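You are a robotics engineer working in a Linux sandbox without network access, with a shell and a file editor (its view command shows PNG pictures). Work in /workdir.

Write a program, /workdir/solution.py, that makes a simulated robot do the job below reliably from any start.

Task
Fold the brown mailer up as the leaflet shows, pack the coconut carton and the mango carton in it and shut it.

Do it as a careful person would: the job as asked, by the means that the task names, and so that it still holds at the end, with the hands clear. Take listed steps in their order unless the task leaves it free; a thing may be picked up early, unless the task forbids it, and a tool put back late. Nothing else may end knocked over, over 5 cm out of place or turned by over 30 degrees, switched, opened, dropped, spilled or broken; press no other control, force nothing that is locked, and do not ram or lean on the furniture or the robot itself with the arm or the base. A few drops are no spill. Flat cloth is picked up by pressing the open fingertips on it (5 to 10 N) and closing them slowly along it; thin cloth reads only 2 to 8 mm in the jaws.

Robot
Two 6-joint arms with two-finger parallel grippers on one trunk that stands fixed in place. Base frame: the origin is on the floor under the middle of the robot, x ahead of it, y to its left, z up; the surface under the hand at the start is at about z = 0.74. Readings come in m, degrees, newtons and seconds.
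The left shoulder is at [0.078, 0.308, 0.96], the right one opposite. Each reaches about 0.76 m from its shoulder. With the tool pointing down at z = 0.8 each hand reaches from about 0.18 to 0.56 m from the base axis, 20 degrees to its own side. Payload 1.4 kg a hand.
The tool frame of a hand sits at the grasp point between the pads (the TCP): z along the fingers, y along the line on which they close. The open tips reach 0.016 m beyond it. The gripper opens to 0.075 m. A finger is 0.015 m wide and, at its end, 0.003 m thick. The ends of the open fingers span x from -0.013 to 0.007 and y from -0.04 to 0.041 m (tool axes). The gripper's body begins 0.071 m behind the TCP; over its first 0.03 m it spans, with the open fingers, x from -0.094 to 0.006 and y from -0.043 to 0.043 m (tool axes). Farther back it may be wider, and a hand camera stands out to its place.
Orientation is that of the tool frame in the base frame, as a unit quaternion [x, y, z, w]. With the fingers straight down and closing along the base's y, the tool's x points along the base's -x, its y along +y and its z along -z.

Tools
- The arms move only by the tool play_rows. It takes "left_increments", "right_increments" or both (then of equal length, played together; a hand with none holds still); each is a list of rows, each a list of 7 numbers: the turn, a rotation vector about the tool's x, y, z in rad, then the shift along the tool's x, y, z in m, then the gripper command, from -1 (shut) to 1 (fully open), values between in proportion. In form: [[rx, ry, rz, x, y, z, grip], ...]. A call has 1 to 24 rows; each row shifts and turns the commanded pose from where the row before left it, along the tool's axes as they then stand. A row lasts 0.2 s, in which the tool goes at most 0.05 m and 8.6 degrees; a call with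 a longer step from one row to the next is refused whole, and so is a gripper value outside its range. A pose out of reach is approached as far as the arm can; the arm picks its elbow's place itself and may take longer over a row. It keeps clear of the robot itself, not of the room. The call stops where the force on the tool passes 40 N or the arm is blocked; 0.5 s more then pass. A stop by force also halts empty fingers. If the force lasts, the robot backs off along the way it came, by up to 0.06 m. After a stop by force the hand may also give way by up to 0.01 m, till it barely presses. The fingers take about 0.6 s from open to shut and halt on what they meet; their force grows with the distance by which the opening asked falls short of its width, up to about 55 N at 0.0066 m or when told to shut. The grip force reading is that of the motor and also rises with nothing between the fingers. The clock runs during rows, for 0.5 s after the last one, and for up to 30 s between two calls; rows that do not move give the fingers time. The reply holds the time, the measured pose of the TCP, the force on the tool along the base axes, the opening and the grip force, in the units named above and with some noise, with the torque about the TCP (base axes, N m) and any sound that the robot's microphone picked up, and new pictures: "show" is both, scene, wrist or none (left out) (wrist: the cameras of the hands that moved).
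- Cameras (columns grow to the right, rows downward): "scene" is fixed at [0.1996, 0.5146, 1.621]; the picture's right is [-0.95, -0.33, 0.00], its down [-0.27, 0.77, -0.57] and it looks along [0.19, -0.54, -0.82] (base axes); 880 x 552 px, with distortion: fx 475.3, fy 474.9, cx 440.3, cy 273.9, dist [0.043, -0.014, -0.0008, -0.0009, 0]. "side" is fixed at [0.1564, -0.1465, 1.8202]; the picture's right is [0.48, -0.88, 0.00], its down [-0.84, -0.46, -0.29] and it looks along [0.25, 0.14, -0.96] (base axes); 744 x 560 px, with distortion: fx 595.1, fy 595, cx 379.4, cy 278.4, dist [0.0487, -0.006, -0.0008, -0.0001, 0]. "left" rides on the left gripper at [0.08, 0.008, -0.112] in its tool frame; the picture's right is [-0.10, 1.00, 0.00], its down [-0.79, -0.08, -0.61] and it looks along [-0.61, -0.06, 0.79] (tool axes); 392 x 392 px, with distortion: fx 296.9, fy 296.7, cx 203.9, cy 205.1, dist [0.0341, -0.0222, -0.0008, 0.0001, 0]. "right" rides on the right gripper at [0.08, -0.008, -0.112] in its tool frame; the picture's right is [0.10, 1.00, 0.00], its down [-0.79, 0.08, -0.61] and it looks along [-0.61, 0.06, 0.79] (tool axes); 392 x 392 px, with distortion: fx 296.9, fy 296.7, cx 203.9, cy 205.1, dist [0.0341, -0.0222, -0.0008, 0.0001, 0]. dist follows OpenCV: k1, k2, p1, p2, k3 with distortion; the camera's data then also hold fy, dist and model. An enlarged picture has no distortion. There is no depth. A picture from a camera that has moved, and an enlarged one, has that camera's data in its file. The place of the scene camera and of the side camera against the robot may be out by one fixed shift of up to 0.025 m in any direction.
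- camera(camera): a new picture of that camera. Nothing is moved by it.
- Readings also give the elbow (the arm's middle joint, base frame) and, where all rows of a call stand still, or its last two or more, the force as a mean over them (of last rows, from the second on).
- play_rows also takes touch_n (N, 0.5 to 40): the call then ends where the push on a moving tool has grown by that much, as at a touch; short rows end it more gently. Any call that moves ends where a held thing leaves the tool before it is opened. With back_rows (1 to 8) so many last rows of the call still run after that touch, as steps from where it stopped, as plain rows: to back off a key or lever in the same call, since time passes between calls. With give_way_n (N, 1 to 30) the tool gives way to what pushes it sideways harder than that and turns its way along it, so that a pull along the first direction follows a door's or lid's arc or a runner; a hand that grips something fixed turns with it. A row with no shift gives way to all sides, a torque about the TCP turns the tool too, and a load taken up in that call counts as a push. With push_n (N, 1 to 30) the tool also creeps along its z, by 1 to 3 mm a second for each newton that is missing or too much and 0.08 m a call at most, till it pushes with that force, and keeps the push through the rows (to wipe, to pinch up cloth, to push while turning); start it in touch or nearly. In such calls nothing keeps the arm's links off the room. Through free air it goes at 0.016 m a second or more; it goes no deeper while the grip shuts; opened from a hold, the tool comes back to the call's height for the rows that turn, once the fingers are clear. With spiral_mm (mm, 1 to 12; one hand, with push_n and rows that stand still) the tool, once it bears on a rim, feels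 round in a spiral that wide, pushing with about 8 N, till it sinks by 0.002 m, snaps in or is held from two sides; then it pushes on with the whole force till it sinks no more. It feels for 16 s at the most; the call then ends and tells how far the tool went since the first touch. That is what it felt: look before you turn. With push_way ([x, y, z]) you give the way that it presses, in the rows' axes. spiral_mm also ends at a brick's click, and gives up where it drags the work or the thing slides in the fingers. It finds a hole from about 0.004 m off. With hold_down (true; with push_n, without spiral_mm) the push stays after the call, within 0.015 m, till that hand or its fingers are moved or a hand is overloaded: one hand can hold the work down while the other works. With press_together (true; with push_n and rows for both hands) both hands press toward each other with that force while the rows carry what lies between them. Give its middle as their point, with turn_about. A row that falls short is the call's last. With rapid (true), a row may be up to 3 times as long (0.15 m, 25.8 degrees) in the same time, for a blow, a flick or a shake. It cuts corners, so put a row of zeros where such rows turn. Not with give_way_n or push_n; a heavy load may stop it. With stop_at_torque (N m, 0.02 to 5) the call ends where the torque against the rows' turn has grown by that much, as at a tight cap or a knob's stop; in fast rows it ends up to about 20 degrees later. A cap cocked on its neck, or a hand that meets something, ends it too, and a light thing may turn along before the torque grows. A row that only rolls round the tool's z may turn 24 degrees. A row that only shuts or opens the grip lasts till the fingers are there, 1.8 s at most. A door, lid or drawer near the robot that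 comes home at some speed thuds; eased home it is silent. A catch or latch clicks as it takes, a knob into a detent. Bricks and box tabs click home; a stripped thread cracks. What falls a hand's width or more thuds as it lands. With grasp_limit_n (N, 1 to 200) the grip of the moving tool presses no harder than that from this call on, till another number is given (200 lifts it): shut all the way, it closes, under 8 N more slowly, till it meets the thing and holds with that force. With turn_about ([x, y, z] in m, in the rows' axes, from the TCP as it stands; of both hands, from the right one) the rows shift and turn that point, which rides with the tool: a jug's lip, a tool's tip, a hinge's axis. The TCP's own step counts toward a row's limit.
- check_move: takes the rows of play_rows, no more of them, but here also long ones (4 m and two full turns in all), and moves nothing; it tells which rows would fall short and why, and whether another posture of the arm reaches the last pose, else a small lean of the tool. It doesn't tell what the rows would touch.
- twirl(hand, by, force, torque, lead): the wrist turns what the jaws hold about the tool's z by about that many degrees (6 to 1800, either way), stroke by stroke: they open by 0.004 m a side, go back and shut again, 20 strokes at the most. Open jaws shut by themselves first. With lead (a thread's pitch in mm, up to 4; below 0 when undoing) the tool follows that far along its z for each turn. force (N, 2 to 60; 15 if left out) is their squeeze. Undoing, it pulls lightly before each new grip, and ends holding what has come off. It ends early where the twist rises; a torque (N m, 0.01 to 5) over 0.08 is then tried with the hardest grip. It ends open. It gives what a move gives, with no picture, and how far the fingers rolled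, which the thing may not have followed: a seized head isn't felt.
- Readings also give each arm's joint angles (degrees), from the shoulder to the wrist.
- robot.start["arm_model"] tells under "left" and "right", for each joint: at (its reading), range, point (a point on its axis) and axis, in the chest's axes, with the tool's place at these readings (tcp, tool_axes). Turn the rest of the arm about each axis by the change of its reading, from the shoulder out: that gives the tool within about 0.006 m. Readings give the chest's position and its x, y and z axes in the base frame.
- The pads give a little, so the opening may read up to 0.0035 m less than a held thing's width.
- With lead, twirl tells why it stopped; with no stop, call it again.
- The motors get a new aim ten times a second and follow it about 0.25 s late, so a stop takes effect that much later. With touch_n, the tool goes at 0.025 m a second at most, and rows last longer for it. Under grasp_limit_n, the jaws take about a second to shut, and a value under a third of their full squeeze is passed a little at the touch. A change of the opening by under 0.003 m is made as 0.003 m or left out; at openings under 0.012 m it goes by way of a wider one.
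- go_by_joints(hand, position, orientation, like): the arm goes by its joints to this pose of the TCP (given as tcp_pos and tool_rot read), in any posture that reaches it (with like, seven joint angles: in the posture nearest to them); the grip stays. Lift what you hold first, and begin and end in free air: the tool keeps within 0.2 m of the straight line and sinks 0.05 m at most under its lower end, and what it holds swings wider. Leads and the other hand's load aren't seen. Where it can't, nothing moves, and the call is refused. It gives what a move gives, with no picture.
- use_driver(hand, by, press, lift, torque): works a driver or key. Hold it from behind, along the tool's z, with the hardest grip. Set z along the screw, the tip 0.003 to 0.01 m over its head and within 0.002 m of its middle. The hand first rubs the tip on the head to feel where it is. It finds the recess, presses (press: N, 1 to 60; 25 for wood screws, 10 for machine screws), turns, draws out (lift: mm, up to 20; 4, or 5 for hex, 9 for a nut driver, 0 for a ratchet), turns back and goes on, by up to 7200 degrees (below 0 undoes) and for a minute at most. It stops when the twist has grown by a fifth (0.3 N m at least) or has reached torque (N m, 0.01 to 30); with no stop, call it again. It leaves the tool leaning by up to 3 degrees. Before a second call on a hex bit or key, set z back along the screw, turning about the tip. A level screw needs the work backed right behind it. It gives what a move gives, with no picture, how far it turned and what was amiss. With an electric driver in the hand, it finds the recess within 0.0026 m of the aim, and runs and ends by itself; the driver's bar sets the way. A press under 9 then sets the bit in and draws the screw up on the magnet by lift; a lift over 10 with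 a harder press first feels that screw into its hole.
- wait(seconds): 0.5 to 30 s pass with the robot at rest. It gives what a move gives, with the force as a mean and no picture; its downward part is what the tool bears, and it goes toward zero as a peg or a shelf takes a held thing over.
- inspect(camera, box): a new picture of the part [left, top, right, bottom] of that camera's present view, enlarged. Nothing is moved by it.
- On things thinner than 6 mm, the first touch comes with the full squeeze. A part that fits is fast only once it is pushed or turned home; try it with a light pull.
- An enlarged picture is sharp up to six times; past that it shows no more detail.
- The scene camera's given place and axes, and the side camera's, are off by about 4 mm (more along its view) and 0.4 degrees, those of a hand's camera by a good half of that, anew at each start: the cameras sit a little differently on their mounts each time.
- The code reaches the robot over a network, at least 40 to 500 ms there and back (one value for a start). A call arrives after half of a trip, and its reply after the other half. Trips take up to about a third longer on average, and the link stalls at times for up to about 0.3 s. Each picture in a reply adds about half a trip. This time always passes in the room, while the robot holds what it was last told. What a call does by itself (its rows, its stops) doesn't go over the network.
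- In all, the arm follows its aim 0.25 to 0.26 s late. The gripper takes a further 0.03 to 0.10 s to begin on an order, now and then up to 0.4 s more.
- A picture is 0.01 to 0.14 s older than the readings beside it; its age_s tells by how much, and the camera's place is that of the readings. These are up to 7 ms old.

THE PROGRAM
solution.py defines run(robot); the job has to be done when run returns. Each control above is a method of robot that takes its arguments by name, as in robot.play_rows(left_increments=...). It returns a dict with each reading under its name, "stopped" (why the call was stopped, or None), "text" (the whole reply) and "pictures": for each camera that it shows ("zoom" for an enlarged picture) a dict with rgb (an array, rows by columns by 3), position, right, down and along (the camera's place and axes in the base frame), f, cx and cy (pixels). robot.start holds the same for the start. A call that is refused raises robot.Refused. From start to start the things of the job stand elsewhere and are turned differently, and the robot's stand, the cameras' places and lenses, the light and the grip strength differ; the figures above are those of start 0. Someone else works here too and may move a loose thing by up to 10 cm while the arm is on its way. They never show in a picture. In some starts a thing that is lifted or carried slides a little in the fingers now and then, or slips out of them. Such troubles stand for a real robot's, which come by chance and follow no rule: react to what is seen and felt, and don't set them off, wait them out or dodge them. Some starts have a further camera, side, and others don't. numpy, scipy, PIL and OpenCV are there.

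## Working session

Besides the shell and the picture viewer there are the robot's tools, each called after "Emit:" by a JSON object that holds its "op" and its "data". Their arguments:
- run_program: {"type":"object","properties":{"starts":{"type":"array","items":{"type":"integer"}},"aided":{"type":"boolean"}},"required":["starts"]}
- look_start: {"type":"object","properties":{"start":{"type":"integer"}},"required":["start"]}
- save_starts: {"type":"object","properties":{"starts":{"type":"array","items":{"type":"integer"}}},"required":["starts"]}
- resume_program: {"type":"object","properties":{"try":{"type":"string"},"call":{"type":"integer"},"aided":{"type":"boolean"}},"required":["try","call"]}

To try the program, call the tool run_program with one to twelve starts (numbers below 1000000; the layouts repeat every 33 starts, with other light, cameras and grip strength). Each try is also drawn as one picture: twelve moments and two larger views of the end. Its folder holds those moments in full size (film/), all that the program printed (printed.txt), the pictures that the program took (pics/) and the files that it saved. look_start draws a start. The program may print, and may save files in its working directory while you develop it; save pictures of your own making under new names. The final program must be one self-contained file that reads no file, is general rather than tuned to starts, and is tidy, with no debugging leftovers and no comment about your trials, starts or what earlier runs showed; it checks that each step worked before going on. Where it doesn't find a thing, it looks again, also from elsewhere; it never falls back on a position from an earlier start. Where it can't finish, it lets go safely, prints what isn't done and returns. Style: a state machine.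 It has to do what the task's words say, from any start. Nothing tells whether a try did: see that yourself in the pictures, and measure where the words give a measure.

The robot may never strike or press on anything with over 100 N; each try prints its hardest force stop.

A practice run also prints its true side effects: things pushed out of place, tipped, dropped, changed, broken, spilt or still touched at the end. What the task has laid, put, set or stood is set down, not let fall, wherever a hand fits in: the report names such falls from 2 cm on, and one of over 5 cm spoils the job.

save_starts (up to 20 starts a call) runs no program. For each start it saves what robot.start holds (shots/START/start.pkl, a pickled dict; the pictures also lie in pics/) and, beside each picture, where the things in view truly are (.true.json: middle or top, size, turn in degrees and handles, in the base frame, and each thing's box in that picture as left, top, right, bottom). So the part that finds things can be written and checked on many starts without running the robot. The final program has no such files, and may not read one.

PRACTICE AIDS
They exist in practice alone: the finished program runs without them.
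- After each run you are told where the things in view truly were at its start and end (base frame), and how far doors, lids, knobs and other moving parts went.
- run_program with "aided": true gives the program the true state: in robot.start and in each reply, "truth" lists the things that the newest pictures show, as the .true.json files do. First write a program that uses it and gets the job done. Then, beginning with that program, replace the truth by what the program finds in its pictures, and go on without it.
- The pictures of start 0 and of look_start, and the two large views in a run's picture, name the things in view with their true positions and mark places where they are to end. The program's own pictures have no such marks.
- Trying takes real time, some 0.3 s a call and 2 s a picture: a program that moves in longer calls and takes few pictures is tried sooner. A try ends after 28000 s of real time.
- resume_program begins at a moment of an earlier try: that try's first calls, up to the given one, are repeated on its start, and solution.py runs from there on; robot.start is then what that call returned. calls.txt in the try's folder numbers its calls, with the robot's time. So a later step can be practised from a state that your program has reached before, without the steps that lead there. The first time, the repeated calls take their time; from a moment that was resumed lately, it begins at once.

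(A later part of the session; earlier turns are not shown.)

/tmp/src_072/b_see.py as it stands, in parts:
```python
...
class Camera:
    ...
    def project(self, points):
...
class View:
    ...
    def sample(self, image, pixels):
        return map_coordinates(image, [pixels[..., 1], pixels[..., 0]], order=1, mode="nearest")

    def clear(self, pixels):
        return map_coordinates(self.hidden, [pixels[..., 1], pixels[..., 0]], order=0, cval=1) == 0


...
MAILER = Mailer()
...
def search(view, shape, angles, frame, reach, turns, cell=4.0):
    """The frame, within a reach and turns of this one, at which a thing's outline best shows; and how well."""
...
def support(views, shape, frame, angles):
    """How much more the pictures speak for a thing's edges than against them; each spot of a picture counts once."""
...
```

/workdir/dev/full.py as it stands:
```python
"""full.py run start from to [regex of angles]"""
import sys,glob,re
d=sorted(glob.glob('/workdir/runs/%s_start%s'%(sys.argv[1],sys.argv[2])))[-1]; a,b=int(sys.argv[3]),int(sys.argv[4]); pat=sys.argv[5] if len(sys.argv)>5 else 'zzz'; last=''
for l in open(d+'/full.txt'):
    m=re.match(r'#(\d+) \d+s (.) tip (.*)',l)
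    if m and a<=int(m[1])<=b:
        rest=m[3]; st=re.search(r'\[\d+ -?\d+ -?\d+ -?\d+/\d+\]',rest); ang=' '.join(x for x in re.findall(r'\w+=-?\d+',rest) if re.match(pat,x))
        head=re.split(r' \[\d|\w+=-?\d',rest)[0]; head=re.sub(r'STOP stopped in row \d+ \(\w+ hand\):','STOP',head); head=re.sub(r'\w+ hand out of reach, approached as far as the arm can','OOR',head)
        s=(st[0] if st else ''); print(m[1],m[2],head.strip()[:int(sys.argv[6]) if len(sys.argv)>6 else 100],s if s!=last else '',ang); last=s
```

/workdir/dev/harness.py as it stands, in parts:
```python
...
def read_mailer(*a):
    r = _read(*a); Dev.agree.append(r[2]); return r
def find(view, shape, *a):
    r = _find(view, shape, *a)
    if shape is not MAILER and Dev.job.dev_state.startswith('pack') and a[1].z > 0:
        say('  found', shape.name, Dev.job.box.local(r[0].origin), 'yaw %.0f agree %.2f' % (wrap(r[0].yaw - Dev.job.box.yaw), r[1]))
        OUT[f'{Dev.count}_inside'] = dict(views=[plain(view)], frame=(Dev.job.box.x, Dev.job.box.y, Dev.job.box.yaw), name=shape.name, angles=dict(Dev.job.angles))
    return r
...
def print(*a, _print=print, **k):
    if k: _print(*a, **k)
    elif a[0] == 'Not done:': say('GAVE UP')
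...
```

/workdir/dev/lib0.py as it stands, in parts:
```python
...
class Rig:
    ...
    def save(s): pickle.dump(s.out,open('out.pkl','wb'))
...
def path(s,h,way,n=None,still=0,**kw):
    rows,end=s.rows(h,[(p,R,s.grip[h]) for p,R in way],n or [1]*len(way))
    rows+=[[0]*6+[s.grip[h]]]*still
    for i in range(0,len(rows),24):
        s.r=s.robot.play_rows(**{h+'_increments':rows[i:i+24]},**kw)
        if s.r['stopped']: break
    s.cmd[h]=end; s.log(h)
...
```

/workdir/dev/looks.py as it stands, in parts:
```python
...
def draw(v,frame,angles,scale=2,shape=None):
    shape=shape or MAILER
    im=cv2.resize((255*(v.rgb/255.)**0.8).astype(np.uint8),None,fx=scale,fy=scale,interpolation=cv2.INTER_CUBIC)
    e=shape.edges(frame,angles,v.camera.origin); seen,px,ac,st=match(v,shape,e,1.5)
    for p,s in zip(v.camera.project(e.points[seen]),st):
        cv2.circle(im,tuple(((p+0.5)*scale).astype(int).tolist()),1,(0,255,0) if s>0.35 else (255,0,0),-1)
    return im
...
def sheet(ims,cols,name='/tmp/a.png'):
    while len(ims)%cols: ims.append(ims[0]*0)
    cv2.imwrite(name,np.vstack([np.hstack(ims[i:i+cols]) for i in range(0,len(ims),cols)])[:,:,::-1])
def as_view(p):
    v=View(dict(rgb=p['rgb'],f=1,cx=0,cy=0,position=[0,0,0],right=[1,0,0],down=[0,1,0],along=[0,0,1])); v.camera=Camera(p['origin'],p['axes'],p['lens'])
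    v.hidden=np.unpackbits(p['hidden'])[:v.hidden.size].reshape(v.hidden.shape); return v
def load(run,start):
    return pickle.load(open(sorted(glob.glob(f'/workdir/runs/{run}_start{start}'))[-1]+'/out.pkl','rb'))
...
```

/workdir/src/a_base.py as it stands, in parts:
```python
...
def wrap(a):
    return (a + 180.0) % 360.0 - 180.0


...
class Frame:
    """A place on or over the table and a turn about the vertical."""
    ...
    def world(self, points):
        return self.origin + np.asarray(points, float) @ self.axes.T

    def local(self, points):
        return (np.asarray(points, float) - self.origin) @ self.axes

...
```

```bash
cd /workdir && cat src/b_see.py
```

```text
# ---------------------------------------------------------------- pictures

CARD = 2.6              # thickness of the board
# Edges of the right half of the flat blank against the table, counter-clockwise; then its slots.
BLANK_EDGES = (
    [(11, -120.3), (90.5, -120.3), (90.5, -118.5), (118, -116.5), (142.5, -102), (142.5, -64), (139, -60.4)],
    [(143, -58.4), (157.3, -58.4), (157.3, -54.5), (224.8, -51.2), (224.8, -41)],
    [(224.8, -19), (224.8, 19)],
    [(224.8, 41), (224.8, 51.2), (157.3, 54.5), (157.3, 58.4), (143, 58.4)],
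    [(139, 60.4), (142.5, 64), (142.5, 102), (118, 116.5), (100, 117.8)],
    [(100, 128.5), (110, 136), (120, 146), (128, 157), (136, 170), (136, 205), (82, 224.5), (82, 230.5)],
    [(77, 232), (77, 266), (75, 275), (70, 282), (62, 286), (55, 287), (0, 287)],
    [(84.4, 18), (84.4, 42), (88.9, 42), (88.9, 18), (84.4, 18)],
    [(84.4, -42), (84.4, -18), (88.9, -18), (88.9, -42), (84.4, -42)],
)
# A finger's section: distance from its tip, reach of its slanted side, thickness.
FINGER_SHAPE = ((0, -5, 3), (8, -13, 4), (30, -36, 8), (42, -50, 14), (60, -76, 22), (68, -94, 25), (78, -94, 25))
SCENE_SPREAD = np.array([0.007] * 3 + [15.0] * 3)     # of the scene camera's turn (rad) and shift


def edge_samples(lines, step):
    """Points along the lines and their mirror images, with outward normals."""
    points, normals = [], []
    for line in lines:
        for a, b in zip(np.array(line, float), np.array(line[1:], float)):
            count = int(np.linalg.norm(b - a) / step)
            du, dv = unit(b - a)
            for share in (np.arange(count) + 0.5) / max(count, 1):
                u, v = a + share * (b - a)
                points += [(u, v, CARD), (-u, v, CARD)]
                normals += [(dv, -du, 0), (-dv, -du, 0)]
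    return np.array(points), np.array(normals)


BLANK_POINTS, BLANK_NORMALS = edge_samples(BLANK_EDGES, 4.0)


def hand_shape(gap):
    """Convex pieces of a gripper, from its fingertips in tool axes."""
    pieces = [[(x, sign * (gap / 2 + y), -back) for back, slant, thick in pair
               for x in (slant, 6.5) for y in (0, thick)]
              for sign in (1, -1) for pair in zip(FINGER_SHAPE, FINGER_SHAPE[1:])]
    pieces.append([(x, y, z) for x in (-94, 6) for y in (-46, 46) for z in (-117, -78)])
    return np.array(pieces, float)


def arm_balls(side, tip, axes):
    """Balls (middle, radius) that cover an arm and its hand camera."""
    joints = [point for point, _ in posture(side, tip, axes)[0][:5]]
    chain = zip(joints, joints[1:] + [tip - 115 * axes[:, 2]], (65, 58, 52, 50, 52))
    balls = [(a + share * (b - a), radius) for a, b, radius in chain for share in np.linspace(0, 1, 9)]
    return balls + [(tip + axes @ [x, 0, -135], 34) for x in (30, 60, 90)]


class Camera:
    """A pinhole camera with distortion; the rows of axes are right, down and along."""

    def __init__(self, origin, axes, lens):
        self.origin, self.axes, self.lens = origin, axes, lens

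    @classmethod
    def of(cls, picture):
        lens = (picture["f"], picture.get("fy", picture["f"]), picture["cx"], picture["cy"],
                *picture.get("dist", (0, 0, 0, 0, 0)))
        return cls(np.array(picture["position"]) * 1000 - TABLE,
                   np.array([picture["right"], picture["down"], picture["along"]]), lens)

    def moved(self, change, pivot):
        turn = rotation(change[:3])
        return Camera(pivot + turn @ (self.origin - pivot) + change[3:], self.axes @ turn.T, self.lens)

    def depth(self, points):
        return (points - self.origin) @ self.axes[2]

    def project(self, points):
        fx, fy, cx, cy, k1, k2, p1, p2, k3 = self.lens
        seen = (points - self.origin) @ self.axes.T
        depth = np.maximum(seen[..., 2], 5.0)
        x, y = seen[..., 0] / depth, seen[..., 1] / depth
        r2 = np.minimum(x * x + y * y, 1.5)
        scale = 1 + r2 * (k1 + r2 * (k2 + r2 * k3))
        return np.stack([fx * (x * scale + 3 * p2 * x * x + 2 * p1 * x * y + p2 * y * y) + cx,
                         fy * (y * scale + 3 * p1 * y * y + 2 * p2 * x * y + p1 * x * x) + cy], axis=-1)


class View:
    """A picture, its camera, and where the robot hides the scene in it."""

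    def __init__(self, picture):
        self.rgb = np.asarray(picture["rgb"])
        self.camera = Camera.of(picture)
        self.log = np.log(cv2.GaussianBlur(self.rgb.astype(np.float32), (0, 0), 1.0) + 4)
        red, green, blue = np.moveaxis(self.log, 2, 0)
        self.likeness = {"mailer": 3 * green - red - blue, "coconut": blue - red, "mango": red - blue + (green - blue) / 2}
        self.cardness, self.light = self.likeness["mailer"], (red + green) / 2
        self.hidden = np.zeros(self.rgb.shape[:2], np.uint8)

    def hide(self, pieces, margin):
        mask = np.zeros_like(self.hidden)
        for piece in pieces:
            outline = np.clip(self.camera.project(piece), -5000, 5000).astype(np.int32)
            cv2.fillConvexPoly(mask, cv2.convexHull(outline), 1)
        self.hidden |= cv2.dilate(mask, np.ones((2 * margin + 1,) * 2, np.uint8))

    def hide_balls(self, balls):
        for middle, radius in balls:
            depth, distance = self.camera.depth(middle), np.linalg.norm(middle - self.camera.origin)
            if depth > 0.5 * distance:
                size = self.camera.lens[0] * radius * distance / depth ** 2
                cv2.circle(self.hidden, tuple(self.camera.project(middle).astype(int).tolist()), int(size), 1, -1)

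    def sample(self, image, pixels):
        return map_coordinates(image, [pixels[..., 1], pixels[..., 0]], order=1, mode="nearest")

    def clear(self, pixels):
        return map_coordinates(self.hidden, [pixels[..., 1], pixels[..., 0]], order=0, cval=1) == 0


def across_edges(camera, points, normals):
    """Pixels of edge points on the table, and the outward directions across the edges there."""
    pixels = camera.project(points)
    along = camera.project(points + np.cross(UP, normals)) - pixels
    across = along[:, ::-1] * [1, -1] / np.linalg.norm(along, axis=1, keepdims=True)
    outward = np.sign(((camera.project(points + normals) - pixels) * across).sum(axis=1))
    return pixels, across * outward[:, None]


def peak(profiles):
    """Place (in samples, between them too) and height of each row's maximum."""
    index = profiles[:, 1:-1].argmax(axis=1) + 1
    before, top, after = (profiles[np.arange(len(index)), index + k] for k in (-1, 0, 1))
    return index + np.clip((after - before) / np.maximum(4 * top - 2 * before - 2 * after, 1e-6), -1, 1), top


def fit_outline(view, frame, pivot, start, spread, windows):
    """The change of the camera's pose that lays the flat blank's outline on its picture.

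    Returns the change, its information matrix, and how many of how many edge points agree."""
    points, normals = frame.world(BLANK_POINTS), BLANK_NORMALS @ frame.axes.T
    change = np.array(start, float)
    for window in windows:
        camera = view.camera.moved(change, pivot)
        pixels, across = across_edges(camera, points, normals)
        seen = view.clear(pixels) & (camera.depth(points) > 50)
        if seen.sum() < 20:
            return change, np.zeros((6, 6)), 0, 1
        pixels, across = pixels[seen], across[seen]
        offsets = np.arange(-window - 2, window + 2.1, 0.5)
        grid = pixels[:, None] + offsets[:, None] * across[:, None]
        values, clear = view.sample(view.cardness, grid), view.clear(grid)
        place, height = peak((values[:, :-4] - values[:, 4:]) * (clear[:, :-4] & clear[:, 4:]))
        found = height > 0.08
        edges = (pixels + (offsets[2] + place[:, None] / 2) * across)[found]
        used, across = points[seen][found], across[found]

        def misfit(x):
            off = ((view.camera.moved(x, pivot).project(used) - edges) * across).sum(axis=1)
            return np.r_[off, (x - start) / spread * window / 4]

        fit = least_squares(misfit, change, loss="cauchy", f_scale=window / 6, x_scale=spread)
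        change = fit.x
    return change, fit.jac.T @ fit.jac * 2, int((np.abs(fit.fun[:-6]) < 1.2).sum()), int(seen.sum())


def coarse_turn(view, frame, change, pivot, reach):
    """Adds to a camera's change the pan and tilt, of up to reach pixels, that best match the outline."""
    camera = view.camera.moved(change, pivot)
    points = frame.world(BLANK_POINTS)
    pixels, across = across_edges(camera, points, BLANK_NORMALS @ frame.axes.T)
    ahead = camera.depth(points) > 50
    steps = np.arange(-reach, reach + 1, 3)
    slides = np.stack(np.meshgrid(steps, steps), axis=-1).reshape(-1, 1, 2)
    inner, outer = pixels[ahead] - 5 * across[ahead] + slides, pixels[ahead] + 5 * across[ahead] + slides
    contrast = np.clip(view.sample(view.cardness, inner) - view.sample(view.cardness, outer), -0.3, 0.3)
    right, down = slides[(contrast * view.clear(inner) * view.clear(outer)).sum(axis=1).argmax(), 0]
    turn = (camera.axes[0] * down - camera.axes[1] * right) / camera.lens[0]
    return change + np.r_[turn, np.cross(turn, pivot - camera.origin)]


class Calibration:
    """Both arms' error models and the flat blank's place, from hand-camera pictures of the blank."""

    def __init__(self, arms, frame):
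        self.arms, self.first, self.frame = arms, frame, frame
        self.size = len(ARM_SPREAD)
        self.normal = np.diag(1 / np.r_[ARM_SPREAD, ARM_SPREAD, 0.05, 20, 20] ** 2)
        self.pull, self.values = np.zeros((2, 2 * self.size + 3))
        self.pictures = {}

    def add(self, arm, view, place):
        """Takes in one picture; tells whether the blank was recognised in it."""
        tip, axes = arm.reading()
        terms = np.zeros((6, len(self.values)))
        first = self.size * self.arms.index(arm)
        terms[:, first:first + self.size] = error_terms(arm.side, tip, axes)
        terms[:, -3] = -np.r_[UP, np.cross(UP, tip - self.first.origin)]
        terms[3:5, -2:] = -np.eye(2)
        expected = terms @ self.values
        spread = np.array([0.06] * 3 + [10.0] * 3)
        for start in (expected, coarse_turn(view, self.first, expected, tip, 72)):
            change, information, agree, seen = fit_outline(view, self.first, tip, start, spread,
                                                           (24, 18, 13, 9, 6, 4, 3, 3))
            if agree > max(50, 0.75 * seen):
                break
        else:
            return False
        weight = np.linalg.inv(np.linalg.inv(information) + np.diag([0.0035 ** 2] * 3 + [0.6 ** 2] * 3))
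        self.pictures[arm.name, place] = terms, change, information
        self.normal += terms.T @ weight @ terms
        self.pull += terms.T @ weight @ change
        self.values = np.linalg.solve(self.normal, self.pull)
        for k, each in enumerate(self.arms):
            each.model = self.values[k * self.size:(k + 1) * self.size]
        yaw, x, y = self.values[-3:]
        self.frame = self.first.moved(x, y, np.degrees(yaw))
        return True

    def trims(self):
        """For each arm and place, the change of the camera's pose there that the model leaves over."""
        doubt = np.diag([0.006 ** -2] * 3 + [1.5 ** -2] * 3)
        return {key: np.linalg.solve(information + doubt, information @ (change - terms @ self.values))
                for key, (terms, change, information) in self.pictures.items()}


# ---------------------------------------------------------------- things made of flat panels

def whole(half):
    return half + [(-u, v) for u, v in half[::-1]]


EAR_OUTLINE = [(89.5, 60.4), (139, 60.4), (142.5, 64), (142.5, 102), (118, 116.5), (89.5, 118.5)]
# The mailer's panels as they lie in the blank: parent, place of the crease, outline.
MIDDLE_PANELS = {
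    "floor": (None, 0.0, whole([(93.2, -56.5), (93.2, 56.5)])),
    "front": ("floor", -56.5, whole([(90.5, -120.3), (90.5, -56.5)])),
    "back": ("floor", 56.5, whole([(90.5, 56.5), (90.5, 119.4)])),
    "lid": ("back", 119.4, whole([(82.5, 119.4), (82.5, 229.8)])),
    "tuck": ("lid", 229.1, whole([(77, 229.1), (77, 266), (75, 275), (70, 282), (62, 286), (55, 287)])),
}
SIDE_PANELS = {
    "outer": ("floor", 93.2, [(93.2, -58.4), (157.3, -58.4), (157.3, 58.4), (93.2, 58.4)]),
    "rim": ("outer", 156.3, [(156.3, -54.5), (163, -54.3), (163, 54.3), (156.3, 54.5)]),
    "inner": ("rim", 163.0, [(163, -54.3), (224.8, -51.2), (224.8, 51.2), (163, 54.3)]),
    "front ear": ("front", 89.5, [(u, -v) for u, v in EAR_OUTLINE]),
    "back ear": ("back", 89.5, EAR_OUTLINE),
    "wing": ("lid", 82.0, [(82, 122), (100, 128.5), (110, 136), (120, 146), (128, 157), (136, 170), (136, 205),
                           (82, 224.5)]),
}
CREASE_RANGE = {"front": (0, 112), "back": (0, 112), "lid": (-45, 97), "tuck": (-12, 130), "outer": (0, 97), "rim": (0, 97),
                "inner": (-12, 115), "front ear": (-60, 140), "back ear": (-15, 140), "wing": (-15, 130)}


class Shape:
    """Convex panels, each with an outline in its own plane."""

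    def __init__(self, name, outlines, thickness):
        self.name, self.thickness = name, thickness
        self.sides, samples = [], []
        for index, outline in enumerate(outlines):
            corners = np.array(outline, float)
            runs = np.roll(corners, -1, axis=0) - corners
            normals = runs[:, ::-1] * [1, -1] / np.linalg.norm(runs, axis=1, keepdims=True)
            normals *= np.sign(normals[0] @ (corners[0] - corners.mean(axis=0)))
            self.sides.append((normals, (normals * corners).sum(axis=1)))
            for corner, run, normal in zip(corners, runs, normals):
                count = int(np.linalg.norm(run) / 4)
                samples += [(index, *(corner + run * (k + 0.5) / count), 0, *normal, 0) for k in range(count)]
        samples = np.array(samples)
        self.owner, self.points, self.normals = samples[:, 0].astype(int), samples[:, 1:4], samples[:, 4:]

    def places(self, frame, angles):
        """Each panel's axes and origin in the world."""
        axes, origins = (np.array(each) for each in zip(*self.layout(angles)))
        return frame.axes @ axes, frame.world(origins)

    def rim(self, frame, angles=None, owner=None, local=None):
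        """The world's points that lie so on these panels; if none are given, all along the panels' edges."""
        owner, local = (self.owner, self.points) if owner is None else (owner, local)
        axes, origins = self.places(frame, angles or {})
        return origins[owner] + np.einsum("nij,nj->ni", axes[owner], local)

    def pieces(self, frame, angles=None):
        points = self.rim(frame, angles)
        return [points[self.owner == index] for index in range(len(self.sides))]

    def hits(self, places, eye, points):
        """Where the ray to each point first meets a panel, as a share of the way there; and which panel."""
        shares = np.full((len(self.sides), len(points)), np.inf)
        for index, ((normals, offsets), axes, origin) in enumerate(zip(self.sides, *places)):
            start, rays = (eye - origin) @ axes, (points - eye) @ axes
            share = -start[2] / np.where(np.abs(rays[:, 2]) < 1e-6, 1e-6, rays[:, 2])
            inside = ((start[:2] + share[:, None] * rays[:, :2]) @ normals.T < offsets + 0.5).all(axis=1) & (share > 0)
            shares[index, inside] = share[inside]
        return shares.min(axis=0), shares.argmin(axis=0)

    def edges(self, frame, angles, eye):
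        """The edge points seen from an eye that have something else behind them, or lie at the foot of a wall."""
        places = self.places(frame, angles)
        axes, origins = places[0][self.owner], places[1][self.owner]
        points = origins + np.einsum("nij,nj->ni", axes, self.points)
        normals, faces = np.einsum("nij,nj->ni", axes, self.normals), axes[:, :, 2]
        distance = np.linalg.norm(points - eye, axis=1)
        facing = ((eye - points) * faces).sum(axis=1) / distance
        outward = np.cross(points - eye, np.cross(faces, normals))
        length = np.linalg.norm(outward, axis=1)
        outward *= (np.sign((outward * normals).sum(axis=1)) / (length + 1e-9))[:, None]
        lift = np.sign((outward * faces).sum(axis=1)) * self.thickness / 2
        lift[(points[:, 2] < self.thickness) & (faces[:, 2] > 0.99)] = self.thickness / 2
        front, _ = self.hits(places, eye, points + lift[:, None] * faces)
        behind, other = self.hits(places, eye, points + lift[:, None] * faces + 3 * outward)
        gap = (behind - 1) * distance
        apart = gap > 3 + 5 / np.maximum(np.abs(facing), 0.1)
        foot = ~apart & (np.abs(places[0][other, 2, 2]) > np.abs(faces[:, 2]) + 0.5) & (np.abs(facing) > 0.1)
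        local = self.points + np.where(foot[:, None], (np.sign(facing)[:, None] * UP - self.normals) * self.thickness / 2,
                                       lift[:, None] * UP)
        seen = ((front - 1) * distance > -5) & (apart | foot) & (length > 0.3 * distance)
        return Edges(self.owner[seen], local[seen], (origins + np.einsum("nij,nj->ni", axes, local))[seen], outward[seen],
                     np.isinf(gap[seen]))


class Edges(NamedTuple):
    """Edge points: their panel, place on it and in the world, outward way, and whether the room is behind."""
    owner: np.ndarray
    local: np.ndarray
    points: np.ndarray
    outward: np.ndarray
    free: np.ndarray


class Mailer(Shape):
    """Its creases are named by their flap and its side: 1 right, -1 left, 0 middle."""
    contrast, shading = 0.3, 3.0

    def __init__(self):
        self.panels = {(name, 0): panel for name, panel in MIDDLE_PANELS.items()}
        self.panels.update({(name, side): (parent, side * crease, [(side * u, v) for u, v in outline])
                            for side in (1, -1) for name, (parent, crease, outline) in SIDE_PANELS.items()})
        super().__init__("mailer", [outline for _, _, outline in self.panels.values()], CARD)

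    def layout(self, angles):
        places = {}
        for (name, side), (parent, crease, _) in self.panels.items():
            axes, origin = places.get((parent, side)) or places.get((parent, 0), (np.eye(3), CARD / 2 * UP))
            angle = angles.get((name, side), 0.0) * np.sign(crease)
            c, s = cosd(angle), sind(angle)
            turn = np.array([[c, 0, -s], [0, 1, 0], [s, 0, c]] if side else [[1, 0, 0], [0, c, -s], [0, s, c]])
            point = crease * np.eye(3)[0 if side else 1]
            places[name, side] = axes @ turn, origin + axes @ (point - turn @ point)
        return places.values()


class Carton(Shape):
    SIZE = np.array([108.0, 46.0, 21.0])
    contrast, shading = 0.9, 0.0

    def __init__(self, name):
        self.faces, outlines = [], []
        for order in ((0, 1, 2), (1, 2, 0), (2, 0, 1)):
            (a, b, c), axes = self.SIZE[list(order)] / 2, np.eye(3)[:, order]
            for sign in (1, -1):
                self.faces.append((axes, sign * c * axes[:, 2] + self.SIZE[2] / 2 * UP))
                outlines.append(whole([(a, -b), (a, b)]))
        super().__init__(name, outlines, 0.0)

    def layout(self, angles):
        return self.faces


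MAILER = Mailer()
CARTONS = {name: Carton(name) for name in ("coconut", "mango")}


def search(view, shape, angles, frame, reach, turns, cell=4.0):
    """The frame, within a reach and turns of this one, at which a thing's outline best shows; and how well."""
    eye, steps = view.camera.origin, int(reach / cell)
    half = steps + int(480 / cell)
    spots = frame.origin + cell * np.stack([*np.mgrid[-half:half + 1, -half:half + 1], np.zeros((2 * half + 1,) * 2)], -1)
    pixels = view.camera.project(spots)
    top = view.sample(view.likeness[shape.name], pixels).astype(np.float32)
    top[~view.clear(pixels) | (view.camera.depth(spots) < 50)] = np.nan
    best = (-np.inf, frame)
    for turn in turns:
        edges = shape.edges(frame.moved(0, 0, turn), angles, eye)
        every = np.flatnonzero(edges.free & (edges.points[:, 2] < 0.5 * eye[2]))
        every = every[::len(every) // 120 + 1]
        cells = []
        for offset in (-1.3 * cell, 1.3 * cell):
            rays = edges.points[every] + offset * edges.outward[every] - eye
            ground = eye - rays * (eye[2] - frame.z) / rays[:, 2:] - frame.origin
            cells.append(np.clip(np.rint(ground[:, :2] / cell).astype(int) + half - steps, 0, 2 * (half - steps)))
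        score = np.zeros((2 * steps + 1,) * 2)
        for (a, b), (c, d) in zip(*cells):
            step = top[a:a + len(score), b:b + len(score)] - top[c:c + len(score), d:d + len(score)]
            score += np.nan_to_num(np.clip(step / shape.contrast, -1, 1)) / len(every)
        x, y = cell * (np.array(np.unravel_index(score.argmax(), score.shape)) - steps)
        best = max(best, (score.max(), frame.moved(x, y, turn)), key=lambda each: each[0])
    return best[::-1]


def match(view, shape, edges, window):
    """For edge points in plain view: their index, the nearby pixel that shows an edge, the way across, and its strength."""
    camera = view.camera
    pixels = camera.project(edges.points)
    seen = np.flatnonzero(view.clear(pixels) & (camera.depth(edges.points) > 50) & (edges.free | (shape.shading > 0)))
    pixels, points, outward = pixels[seen], edges.points[seen], edges.outward[seen]
    along = camera.project(points + np.cross(points - camera.origin, outward) / 300) - pixels
    across = along[:, ::-1] * [1, -1] / (np.linalg.norm(along, axis=1, keepdims=True) + 1e-9)
    across *= np.sign(((camera.project(points + outward) - pixels) * across).sum(axis=1))[:, None]
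    offsets = np.arange(-window - 2, window + 2.1, 0.5)
    grid = pixels[:, None] + offsets[:, None] * across[:, None]
    hue, light, clear = view.sample(view.likeness[shape.name], grid), view.sample(view.light, grid), view.clear(grid)
    steps = np.maximum((hue[:, :-4] - hue[:, 4:]) * edges.free[seen, None] / shape.contrast,
                       np.abs(light[:, :-4] - light[:, 4:]) * shape.shading)
    place, height = peak(steps * (clear[:, :-4] & clear[:, 4:]))
    return seen, pixels + (offsets[2] + place[:, None] / 2) * across, across, height


def support(views, shape, frame, angles):
    """How much more the pictures speak for a thing's edges than against them; each spot of a picture counts once."""
    total = 0.0
    for view in views:
        _, pixels, _, strength = match(view, shape, shape.edges(frame, angles, view.camera.origin), 1.5)
        crowd = cKDTree(pixels).query_ball_point(pixels, 6.0, return_length=True)
        total += (3 * (np.minimum(strength, 0.6) - 0.3) / np.maximum(crowd, 3)).sum()
    return total


def fit(views, shape, frame, angles, doubt, windows, loose=(), share=0.5):
    """Moves a thing and its loose creases till its edges lie on those in the pictures.

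    Tells the frame, the angles and the share of edges that agree; a share of its outline should be in view."""
    spread = np.array([doubt, doubt, doubt / 2] + [5.0] * len(loose))
    values, agree = np.zeros(len(spread)), 0.0

    def state(x):
        return frame.moved(*x[:3]), {**angles, **{key: angles.get(key, 0.0) + by for key, by in zip(loose, x[3:])}}

    for window in windows:
        found, count = [], 0
        for view in views:
            edges = shape.edges(*state(values), view.camera.origin)
            seen, pixels, across, strength = match(view, shape, edges, window)
            good, count = strength > 0.25, count + max(len(seen), share * edges.free.sum())
            found.append((view.camera, edges.owner[seen[good]], edges.local[seen[good]], pixels[good], across[good]))
        if sum(len(each[1]) for each in found) < 12:
            return frame, angles, 0.0

        def misfit(x):
            off = [((camera.project(shape.rim(*state(x), owner, local)) - pixels) * across).sum(axis=1)
                   for camera, owner, local, pixels, across in found]
            return np.concatenate(off + [x / spread * window / 4])

        result = least_squares(misfit, values, loss="cauchy", f_scale=window / 4, x_scale=spread, xtol=1e-3, ftol=1e-3)
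        values, agree = result.x, (np.abs(result.fun[:-len(spread)]) < 2.0).sum() / count
    return *state(values), agree


def read_mailer(views, frame, angles, moved):
    """The mailer's frame and angles, near those expected save for the creases just moved; and the share of edges that agree."""
    frame, angles, _ = fit(views, MAILER, frame, angles, 6.0, (12, 8, 5, 3))
    for key in moved + moved[:-1]:
        expected = angles.get(key, 0.0)
        angles = max(({**angles, key: angle} for angle in np.arange(*CREASE_RANGE[key[0]], 3.0)),
                     key=lambda each: support(views, MAILER, frame, each) - 0.03 * abs(each[key] - expected))
    return fit(views, MAILER, frame, angles, 4.0, (6, 4, 3, 3), moved, 0.2)


def find(view, shape, angles, frame, reach, turn):
    """Looks for a thing within a reach and a turn of a frame; tells its frame and the share of edges that agree."""
    step = 10 if isinstance(shape, Carton) else 5
    frame, _ = search(view, shape, angles, frame, reach, np.arange(-turn, turn + 1, step), 5.0)
    frame, _ = search(view, shape, angles, frame, 16, np.linspace(-step, step, 7), 2.5)
    return fit([view], shape, frame, angles, 6.0, (6, 4, 3))[::2]


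class Table:
    """What the scene picture shows of the table's top: its near edge, its margins, and what stands at its back."""
    CELL = 5.0

    def __init__(self, view):
        x, y = np.mgrid[150:950:self.CELL, -650:650:self.CELL]
        cells = np.stack([x, y, 0 * x], axis=-1)
        pixels = view.camera.project(cells)
        red, green, blue = (view.sample(view.log[..., k], pixels) for k in range(3))
        seen = view.clear(pixels)
        wood = seen & (x > 320) & (x < 620) & (np.abs(y) < 440)
        grey = red - green < 0.6 * np.median((red - green)[wood])
        yellow = 2 * green - red - blue > np.median((2 * green - red - blue)[wood]) + 0.065
        other = cv2.morphologyEx((seen & (grey | yellow)).astype(np.uint8), cv2.MORPH_OPEN, np.ones((3, 3))) > 0
        middle = np.abs(y) < 400
        beyond = (other & middle).sum(axis=1) > 0.5 * (seen & middle).sum(axis=1)
        self.near = x[beyond & (x[:, 0] < 400), 0].max(initial=150.0) + self.CELL
        self.bounds = cKDTree(np.r_[cells[other], cells[-1]][:, :2])
        self.stand = cKDTree(np.r_[cells[other & middle & (x > 520)], cells[-1]][:, :2])

    def margin(self, points):
        return self.bounds.query(points[..., :2])[0].min()

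    def room(self, points):
        return self.stand.query(points[..., :2])[0].min()

    def depth(self, y, width):
        """How far ahead the table is free in a lane."""
        return self.stand.data[np.abs(self.stand.data[:, 1] - y) < width / 2, 0].min()
```

```bash
cd /workdir && cat dev/looks.py; python - <<'E'
from PIL import Image
fs=['597_left','599_left','627_right','629_right','632_right','707_left'][:5]+['699_right']
ims=[Image.open(f'/workdir/runs/078_start13/pics/{f}.png') for f in fs]
S=Image.new('RGB',(392*3,392*2))
for i,m in enumerate(ims): S.paste(m,(392*(i%3),392*(i//3)))
S.save('/tmp/v.png')
E
python dev/full.py 078 13 514 580 'zz' 60 | awk '{print}' | head -70
```

```text
"""loads look-out pictures of runs as views"""
import glob,pickle,re,numpy as np,cv2
G={'__name__':'sol'}
exec(''.join(open(f).read() for f in sorted(glob.glob('/workdir/src/*.py'))),G)
globals().update({k:v for k,v in G.items() if not k.startswith('__')})
def make_view(p):
    v=View(p); k=(p['arm']+1)//2 if p.get('arm') else None
    for j,((tip,axes),gap,model) in enumerate(p['arms']):
        if j==k:
            v.hide(tip+hand_shape(gap)@axes.T,9); v.camera=v.camera.moved(error_terms(2*j-1,tip,axes)@model,tip)
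    for j,((tip,axes),gap,model) in enumerate(p['arms']):
        if j!=k:
            tip,axes=displaced((tip,axes),error_terms(2*j-1,tip,axes)[:,:ARM_TERMS]@model[:ARM_TERMS])
            v.hide_balls(arm_balls(2*j-1,tip,axes)); v.hide(tip+hand_shape(gap)@axes.T,8)
    return v
def draw(v,frame,angles,scale=2,shape=None):
    shape=shape or MAILER
    im=cv2.resize((255*(v.rgb/255.)**0.8).astype(np.uint8),None,fx=scale,fy=scale,interpolation=cv2.INTER_CUBIC)
    e=shape.edges(frame,angles,v.camera.origin); seen,px,ac,st=match(v,shape,e,1.5)
    for p,s in zip(v.camera.project(e.points[seen]),st):
        cv2.circle(im,tuple(((p+0.5)*scale).astype(int).tolist()),1,(0,255,0) if s>0.35 else (255,0,0),-1)
    return im
def cases069():
    for d in sorted(glob.glob('/workdir/runs/069*')):
        o=pickle.load(open(d+'/out.pkl','rb')); m=re.findall(r'calibrated.*minus truth (\S+) (\S+) (\S+)',open(d+'/log.txt').read())
        for k in o:
            if k.endswith('_0') and 'frame' in o[k]:
                yield d[-2:].strip('t'),k[:-2],[o[k],o[k[:-1]+'1']],Frame(*o[k]['frame']).moved(*map(float,m[-1])),o[k]['angles']
def sheet(ims,cols,name='/tmp/a.png'):
    while len(ims)%cols: ims.append(ims[0]*0)
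    cv2.imwrite(name,np.vstack([np.hstack(ims[i:i+cols]) for i in range(0,len(ims),cols)])[:,:,::-1])
def as_view(p):
    v=View(dict(rgb=p['rgb'],f=1,cx=0,cy=0,position=[0,0,0],right=[1,0,0],down=[0,1,0],along=[0,0,1])); v.camera=Camera(p['origin'],p['axes'],p['lens'])
    v.hidden=np.unpackbits(p['hidden'])[:v.hidden.size].reshape(v.hidden.shape); return v
def load(run,start):
    return pickle.load(open(sorted(glob.glob(f'/workdir/runs/{run}_start{start}'))[-1]+'/out.pkl','rb'))
def short(key): return {'outer': 'out', 'rim': 'top', 'inner': 'in', 'front ear': 'fe', 'back ear': 'be', 'wing': 'w'}.get(key[0], key[0]) + ' RL'[key[1]].strip()
KEY={short(k):k for k in MAILER.panels}
515 r 548 -239 199 |e 1 132 -21 |F -2 -1 0 |g 75 [396 -6 1 -89/0] 
516 r 545 -376 205 |e -2 -5 -15 |F -1 0 -1 |g 75  
517 l -376 0 102 |e -1 -0 2 |F 0 -2 -0 |g 75  
519 l -384 72 54 |e 2 0 1 |F 1 -4 0 |g 75  
520 l -386 70 34 |e -1 -1 -0 |F 1 0 1 |g 75  
522 l -386 72 9 |e -1 1 1 |F 0 -1 1 |g 75  
523 l -386 72 7 |e -1 1 -1 |F -0 2 2 |g 45  
524 l -388 71 39 |e -3 0 -1 |F 0 1 -2 |g 45  
525 l -269 -24 39 |e 1 1 -1 |F -0 2 -2 |g 45  
526 l -180 -21 42 |e 0 -1 2 |F -1 -2 0 |g 45  
527 l -177 -17 92 |e -1 1 -2 |F 0 1 -2 |g 45  
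528 l -58 -8 97 |e 2 0 3 |F -0 0 0 |g 45  
529 l -1 -1 95 |e -1 1 1 |F -4 -3 -1 |g 45  
530 l 1 -2 37 |e 1 -1 -2 |F 1 -0 0 |g 45 [400 -7 1 -87/0] 
531 l 0 -0 38 |e 0 1 -1 |F 1 1 -1 |g 45  
532 l 0 -2 21 |e 0 -1 0 |F -0 0 0 |g 45  
533 l -0 -2 8 |e -0 -1 2 |F -1 -0 7 |g 45  
534 l 1 -1 5 |e 1 -0 -1 |F -1 -1 0 |g 55 [398 -7 1 -87/0] 
535 l 0 -5 108 |e 0 1 -2 |F 0 1 -1 |g 55  
536 l -204 -29 170 |e -4 1 -0 |F 1 2 1 |g 75  
538 l -161 -61 150 |e -1 -1 0 |F 0 3 1 |g 75  
540 l -26 -13 126 |e -1 -1 1 |F -3 -3 -0 |g 75 [398 -80 1 -101/0] 
542 l -202 -29 167 |e -2 1 -3 |F 1 2 0 |g 75  
543 l -574 -213 207 |e 5 140 -13 |F 2 -1 -1 |g 75  
544 l -579 -353 220 |e -0 0 0 |F 2 0 -1 |g 75  
545 r 341 -91 101 |e -3 4 1 |F -0 0 -0 |g 75  
547 r 362 -25 56 |e -2 3 3 |F -0 0 2 |g 75  
548 r 365 -28 35 |e 1 1 1 |F -0 -1 1 |g 75  
550 r 366 -28 7 |e 2 1 -1 |F 0 -1 1 |g 75  
551 r 366 -26 7 |e 2 3 -1 |F 0 -0 1 |g 45  
552 r 366 -28 40 |e 2 1 0 |F -1 0 -2 |g 45  
553 r 271 -21 41 |e 1 4 1 |F 1 -1 -0 |g 45 [398 -50 1 -97/0] 
554 r 182 -18 40 |e 2 2 0 |F 1 -3 0 |g 45 [394 -7 1 -88/0] 
555 r 176 -19 93 |e 0 -1 -1 |F -0 2 -2 |g 45  
556 r 62 -8 95 |e 2 -0 1 |F 2 -2 -0 |g 45  
557 r 1 0 92 |e 1 2 -2 |F 2 -3 -1 |g 45 [395 -7 1 -88/0] 
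558 r 0 2 62 |e 0 3 2 |F -0 -1 0 |g 45  
559 r -2 0 61 |e -2 1 2 |F -1 1 1 |g 45  
560 r -1 0 61 |e -1 1 1 |F -1 -0 2 |g 45  
561 r 2 -5 40 |e 2 -4 -1 |F 0 0 0 |g 45 [398 -11 1 -89/0] 
562 r 2 -5 29 |e 2 -4 1 |F -1 -1 7 |g 45 [399 -11 1 -90/0] 
563 r 3 -5 25 |e 3 -4 -2 |F 3 -2 0 |g 55  
564 r 1 -11 107 |e 1 -5 -3 |F 0 -0 -1 |g 55  
565 r 197 -39 170 |e -3 -9 -0 |F -1 2 0 |g 75  
567 r 157 -62 150 |e -3 -2 0 |F -0 3 0 |g 75  
569 r 25 -12 122 |e 0 0 -3 |F 4 -2 0 |g 75 [388 85 1 -72/0] 
571 r 198 -30 172 |e -2 -0 2 |F 0 2 0 |g 75  
572 r 341 -77 99 |e -3 1 -1 |F -1 -1 -1 |g 75  
574 r 544 -372 206 |e -3 -4 -14 |F -2 0 -1 |g 75  
576 l -339 3 94 |e -199 12 41 |F -0 0 1 |g 75  
577 l -134 7 65 |e 6 15 12 |F -4 1 13 |g 75 [376 16 1 -85/0] 
578 l -119 11 64 |e 22 19 30 |F -1 0 6 |g 75 STOP the force on the [376 1 1 -87/0] 
579 r 353 -36 182 |e 153 -6 12 |F 1 -0 -0 |g 75  
580 r 201 -29 168 |e 1 1 -2 |F 0 -2 -1 |g 75 |O -2 -0 7  
```

View /tmp/v.png

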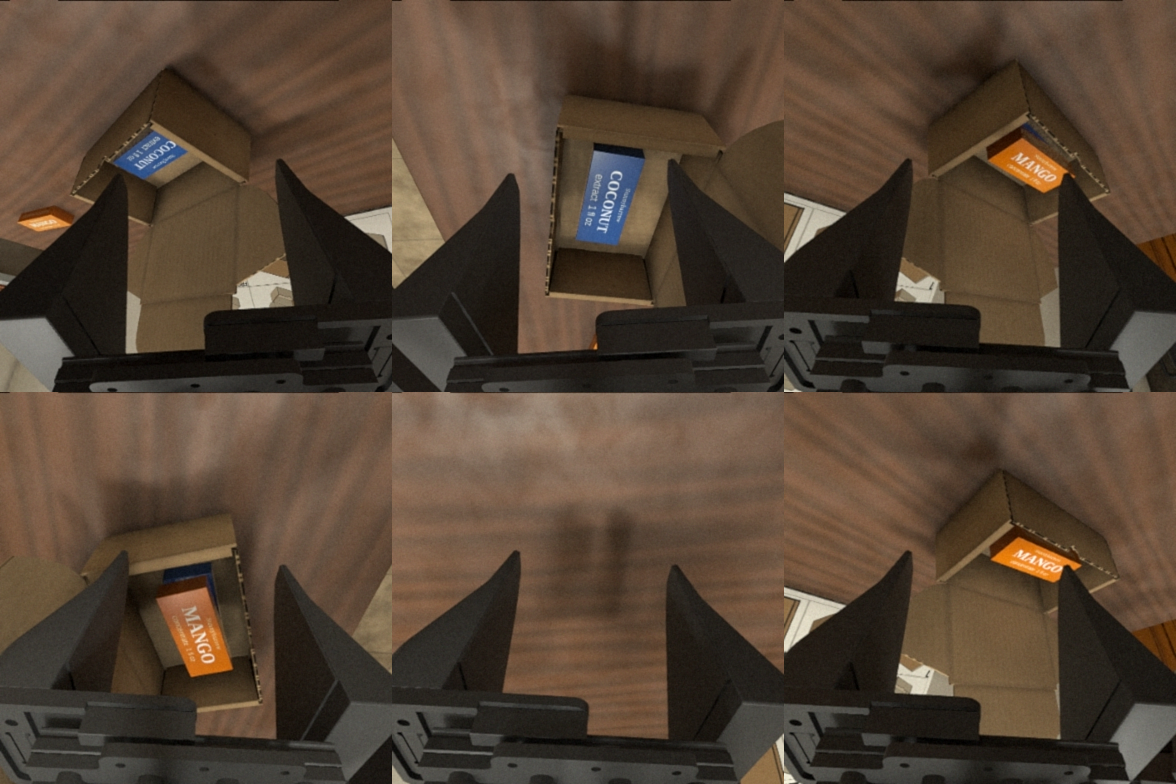

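```bash
cd /workdir && cat > /tmp/t1.py <<'E'
import sys; sys.path.insert(0,'/workdir/dev')
from looks import *
def share(views,frame,name):
    u,v=np.mgrid[-80:81:4,-48:49:4]; out=[]
    for view in views:
        side=np.sign(frame.local(view.camera.origin)[0])
        op=view.camera.project(frame.world(np.stack([u,v,0*u+65],-1))); wall=view.camera.project(frame.world(np.stack([0*u+side*94.5,v,33+u/3.5],-1)))
        L=view.likeness[name]; base=np.median(view.sample(L,wall))
        d=view.sample(L,op)-base
        out.append('%.2f(%.2f)'%(((d>0.6)&view.clear(op)).mean(),np.percentile(d,97)))
    return ' '.join(out)
for run,st in (('078',13),('072',4),('072',28),('072',6)):
    o=load(run,st)
    for k,c in o.items():
        if 'moved' in c and c['angles'].get(('inner',-1),0)>75 and ('pack' in k or 'roll in the left' in k or 'left wing' in k):
            V=[as_view(p) for p in c['views']]; f=Frame(*c['frame'])
            print(run,st,k[:28],c['side'],'coco',share(V,f,'coconut'),'mango',share(V,f,'mango'))
o=load('078',13); ims=[]
for k,c in o.items():
    if k.startswith(('588','610')):
        for p in c['views']: ims.append(draw(as_view(p),Frame(*c['true_frame']),c['angles'],1))
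sheet(ims,4)
E
python /tmp/t1.py
```

```text
078 13 514_roll in the left side -1 coco 0.00(0.42) 0.00(0.37) mango 0.00(-0.09) 0.00(0.03)
078 13 539_pack the coconut carton -1 coco 0.17(1.74) 0.14(1.70) mango 0.00(-0.18) 0.00(-0.06)
078 13 568_pack the mango carton 1 coco 0.00(0.36) 0.01(0.39) mango 0.16(1.28) 0.14(1.77)
078 13 588_pack the mango carton -1 coco 0.00(0.41) 0.00(0.37) mango 0.12(1.01) 0.06(1.34)
078 13 610_pack the mango carton -1 coco 0.00(0.40) 0.00(0.37) mango 0.11(1.02) 0.06(1.44)
078 13 632_pack the mango carton 1 coco 0.00(0.32) 0.00(0.45) mango 0.18(1.49) 0.14(1.85)
078 13 639_fold the left wing 1 coco 0.00(0.31) 0.00(0.44) mango 0.20(1.52) 0.16(2.14)
078 13 649_fold the left wing -1 coco 0.00(0.38) 0.00(0.37) mango 0.16(1.34) 0.13(1.80)
078 13 662_fold the left wing -1 coco 0.00(0.36) 0.00(0.35) mango 0.17(1.59) 0.14(1.88)
072 4 471_roll in the left side -1 coco 0.00(0.51) 0.00(0.38) mango 0.00(-0.20) 0.00(-0.03)
072 4 552_fold the left wing 1 coco 0.00(0.35) 0.00(0.38) mango 0.18(1.35) 0.15(2.00)
072 4 563_fold the left wing -1 coco 0.00(0.50) 0.00(0.37) mango 0.09(0.94) 0.13(1.31)
072 4 576_fold the left wing -1 coco 0.00(0.53) 0.00(0.37) mango 0.08(0.81) 0.14(1.40)
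072 4 591_fold the left wing -1 coco 0.00(0.52) 0.00(0.42) mango 0.09(0.87) 0.13(1.40)
072 28 550_roll in the left side -1 coco 0.00(0.39) 0.00(0.37) mango 0.00(-0.06) 0.00(0.13)
072 28 613_fold the left wing 1 coco 0.02(0.31) 0.00(0.41) mango 0.19(1.62) 0.19(2.11)
072 28 623_fold the left wing -1 coco 0.01(0.42) 0.00(0.38) mango 0.12(1.24) 0.16(2.09)
072 28 636_fold the left wing -1 coco 0.01(0.42) 0.00(0.38) mango 0.12(1.23) 0.16(2.20)
072 28 649_fold the left wing -1 coco 0.02(0.41) 0.00(0.36) mango 0.12(1.32) 0.17(2.26)
072 28 664_fold the left wing -1 coco 0.02(0.41) 0.00(0.38) mango 0.11(1.22) 0.17(2.28)
072 28 679_fold the left wing -1 coco 0.01(0.38) 0.00(0.41) mango 0.11(1.26) 0.16(2.05)
```

View /tmp/a.png

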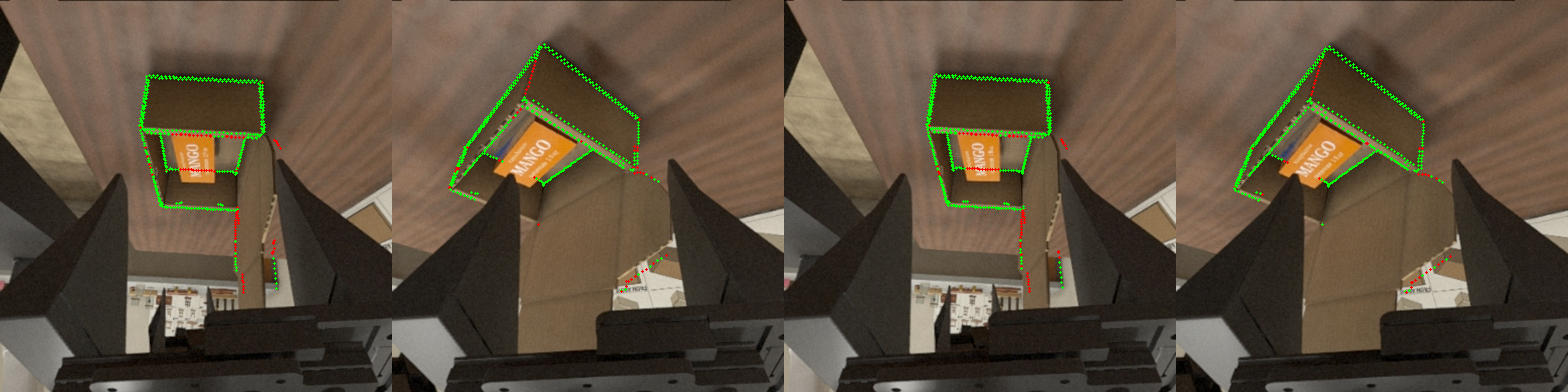

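```bash
cd /workdir && cat > /tmp/t2.py <<'E'
import sys,time; sys.path.insert(0,'/workdir/dev')
from looks import *
o=load('078',13)
for k,c in o.items():
    if k.startswith(('588','610')):
        V=[as_view(p) for p in c['views']]; T=Frame(*c['true_frame']); B=Frame(*c['before'][0]); A=c['before'][1]
        d=lambda f:'(%.0f %.0f %.1f)'%(f.x-T.x,f.y-T.y,wrap(f.yaw-T.yaw))
        print(k,'before',d(B),'at truth',[ (d(r[0]),round(r[2],2)) for r in [read_mailer(V,T,A,[])]], 'support',support(V,MAILER,T,A),support(V,MAILER,B,A))
        for v in V:
            f,s=search(v,MAILER,A,B,120,np.arange(-30,31,5),5.0); f2,s2=search(v,MAILER,A,T,5,[0],5.0); print('  search',d(f),s,'at truth',s2, d(find(v,MAILER,A,B,120,30)[0]))
        print(A)
E
python /tmp/t2.py
```

```text
588_pack the mango carton before (22 -11 -2.8) at truth [('(0 -1 0.5)', np.float64(0.56))] support 94.32787440518257 -16.802682062029184
  search (22 -11 -7.8) 0.4730179366761149 at truth 0.16408550405685673 (14 4 -7.7)
  search (12 -56 -2.8) 0.4537823569989996 at truth 0.21758426148153376 (20 -61 1.1)
{('front', 0): 89.5, ('front ear', 1): 90.0, ('back ear', 1): 90.0, ('outer', 1): 90.0, ('inner', 1): 90.0, ('rim', 1): 90.0, ('front ear', -1): 90.0, ('back ear', -1): 90.0, ('back', 0): 89.5, ('lid', 0): np.float64(-2.764567239842007), ('outer', -1): 90.0, ('inner', -1): 90.0, ('rim', -1): 90.0}
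610_pack the mango carton before (22 -11 -2.8) at truth [('(0 -1 0.6)', np.float64(0.6))] support 93.89097823067145 -19.067406141059067
  search (22 -11 -7.8) 0.4717612019449007 at truth 0.23392944938859728 (12 4 -6.8)
  search (12 -56 -2.8) 0.42808619764400646 at truth 0.20019353176940058 (20 -60 1.2)
{('front', 0): 89.5, ('front ear', 1): 90.0, ('back ear', 1): 90.0, ('outer', 1): 90.0, ('inner', 1): 90.0, ('rim', 1): 90.0, ('front ear', -1): 90.0, ('back ear', -1): 90.0, ('back', 0): 89.5, ('lid', 0): np.float64(-2.764567239842007), ('outer', -1): 90.0, ('inner', -1): 90.0, ('rim', -1): 90.0}
```

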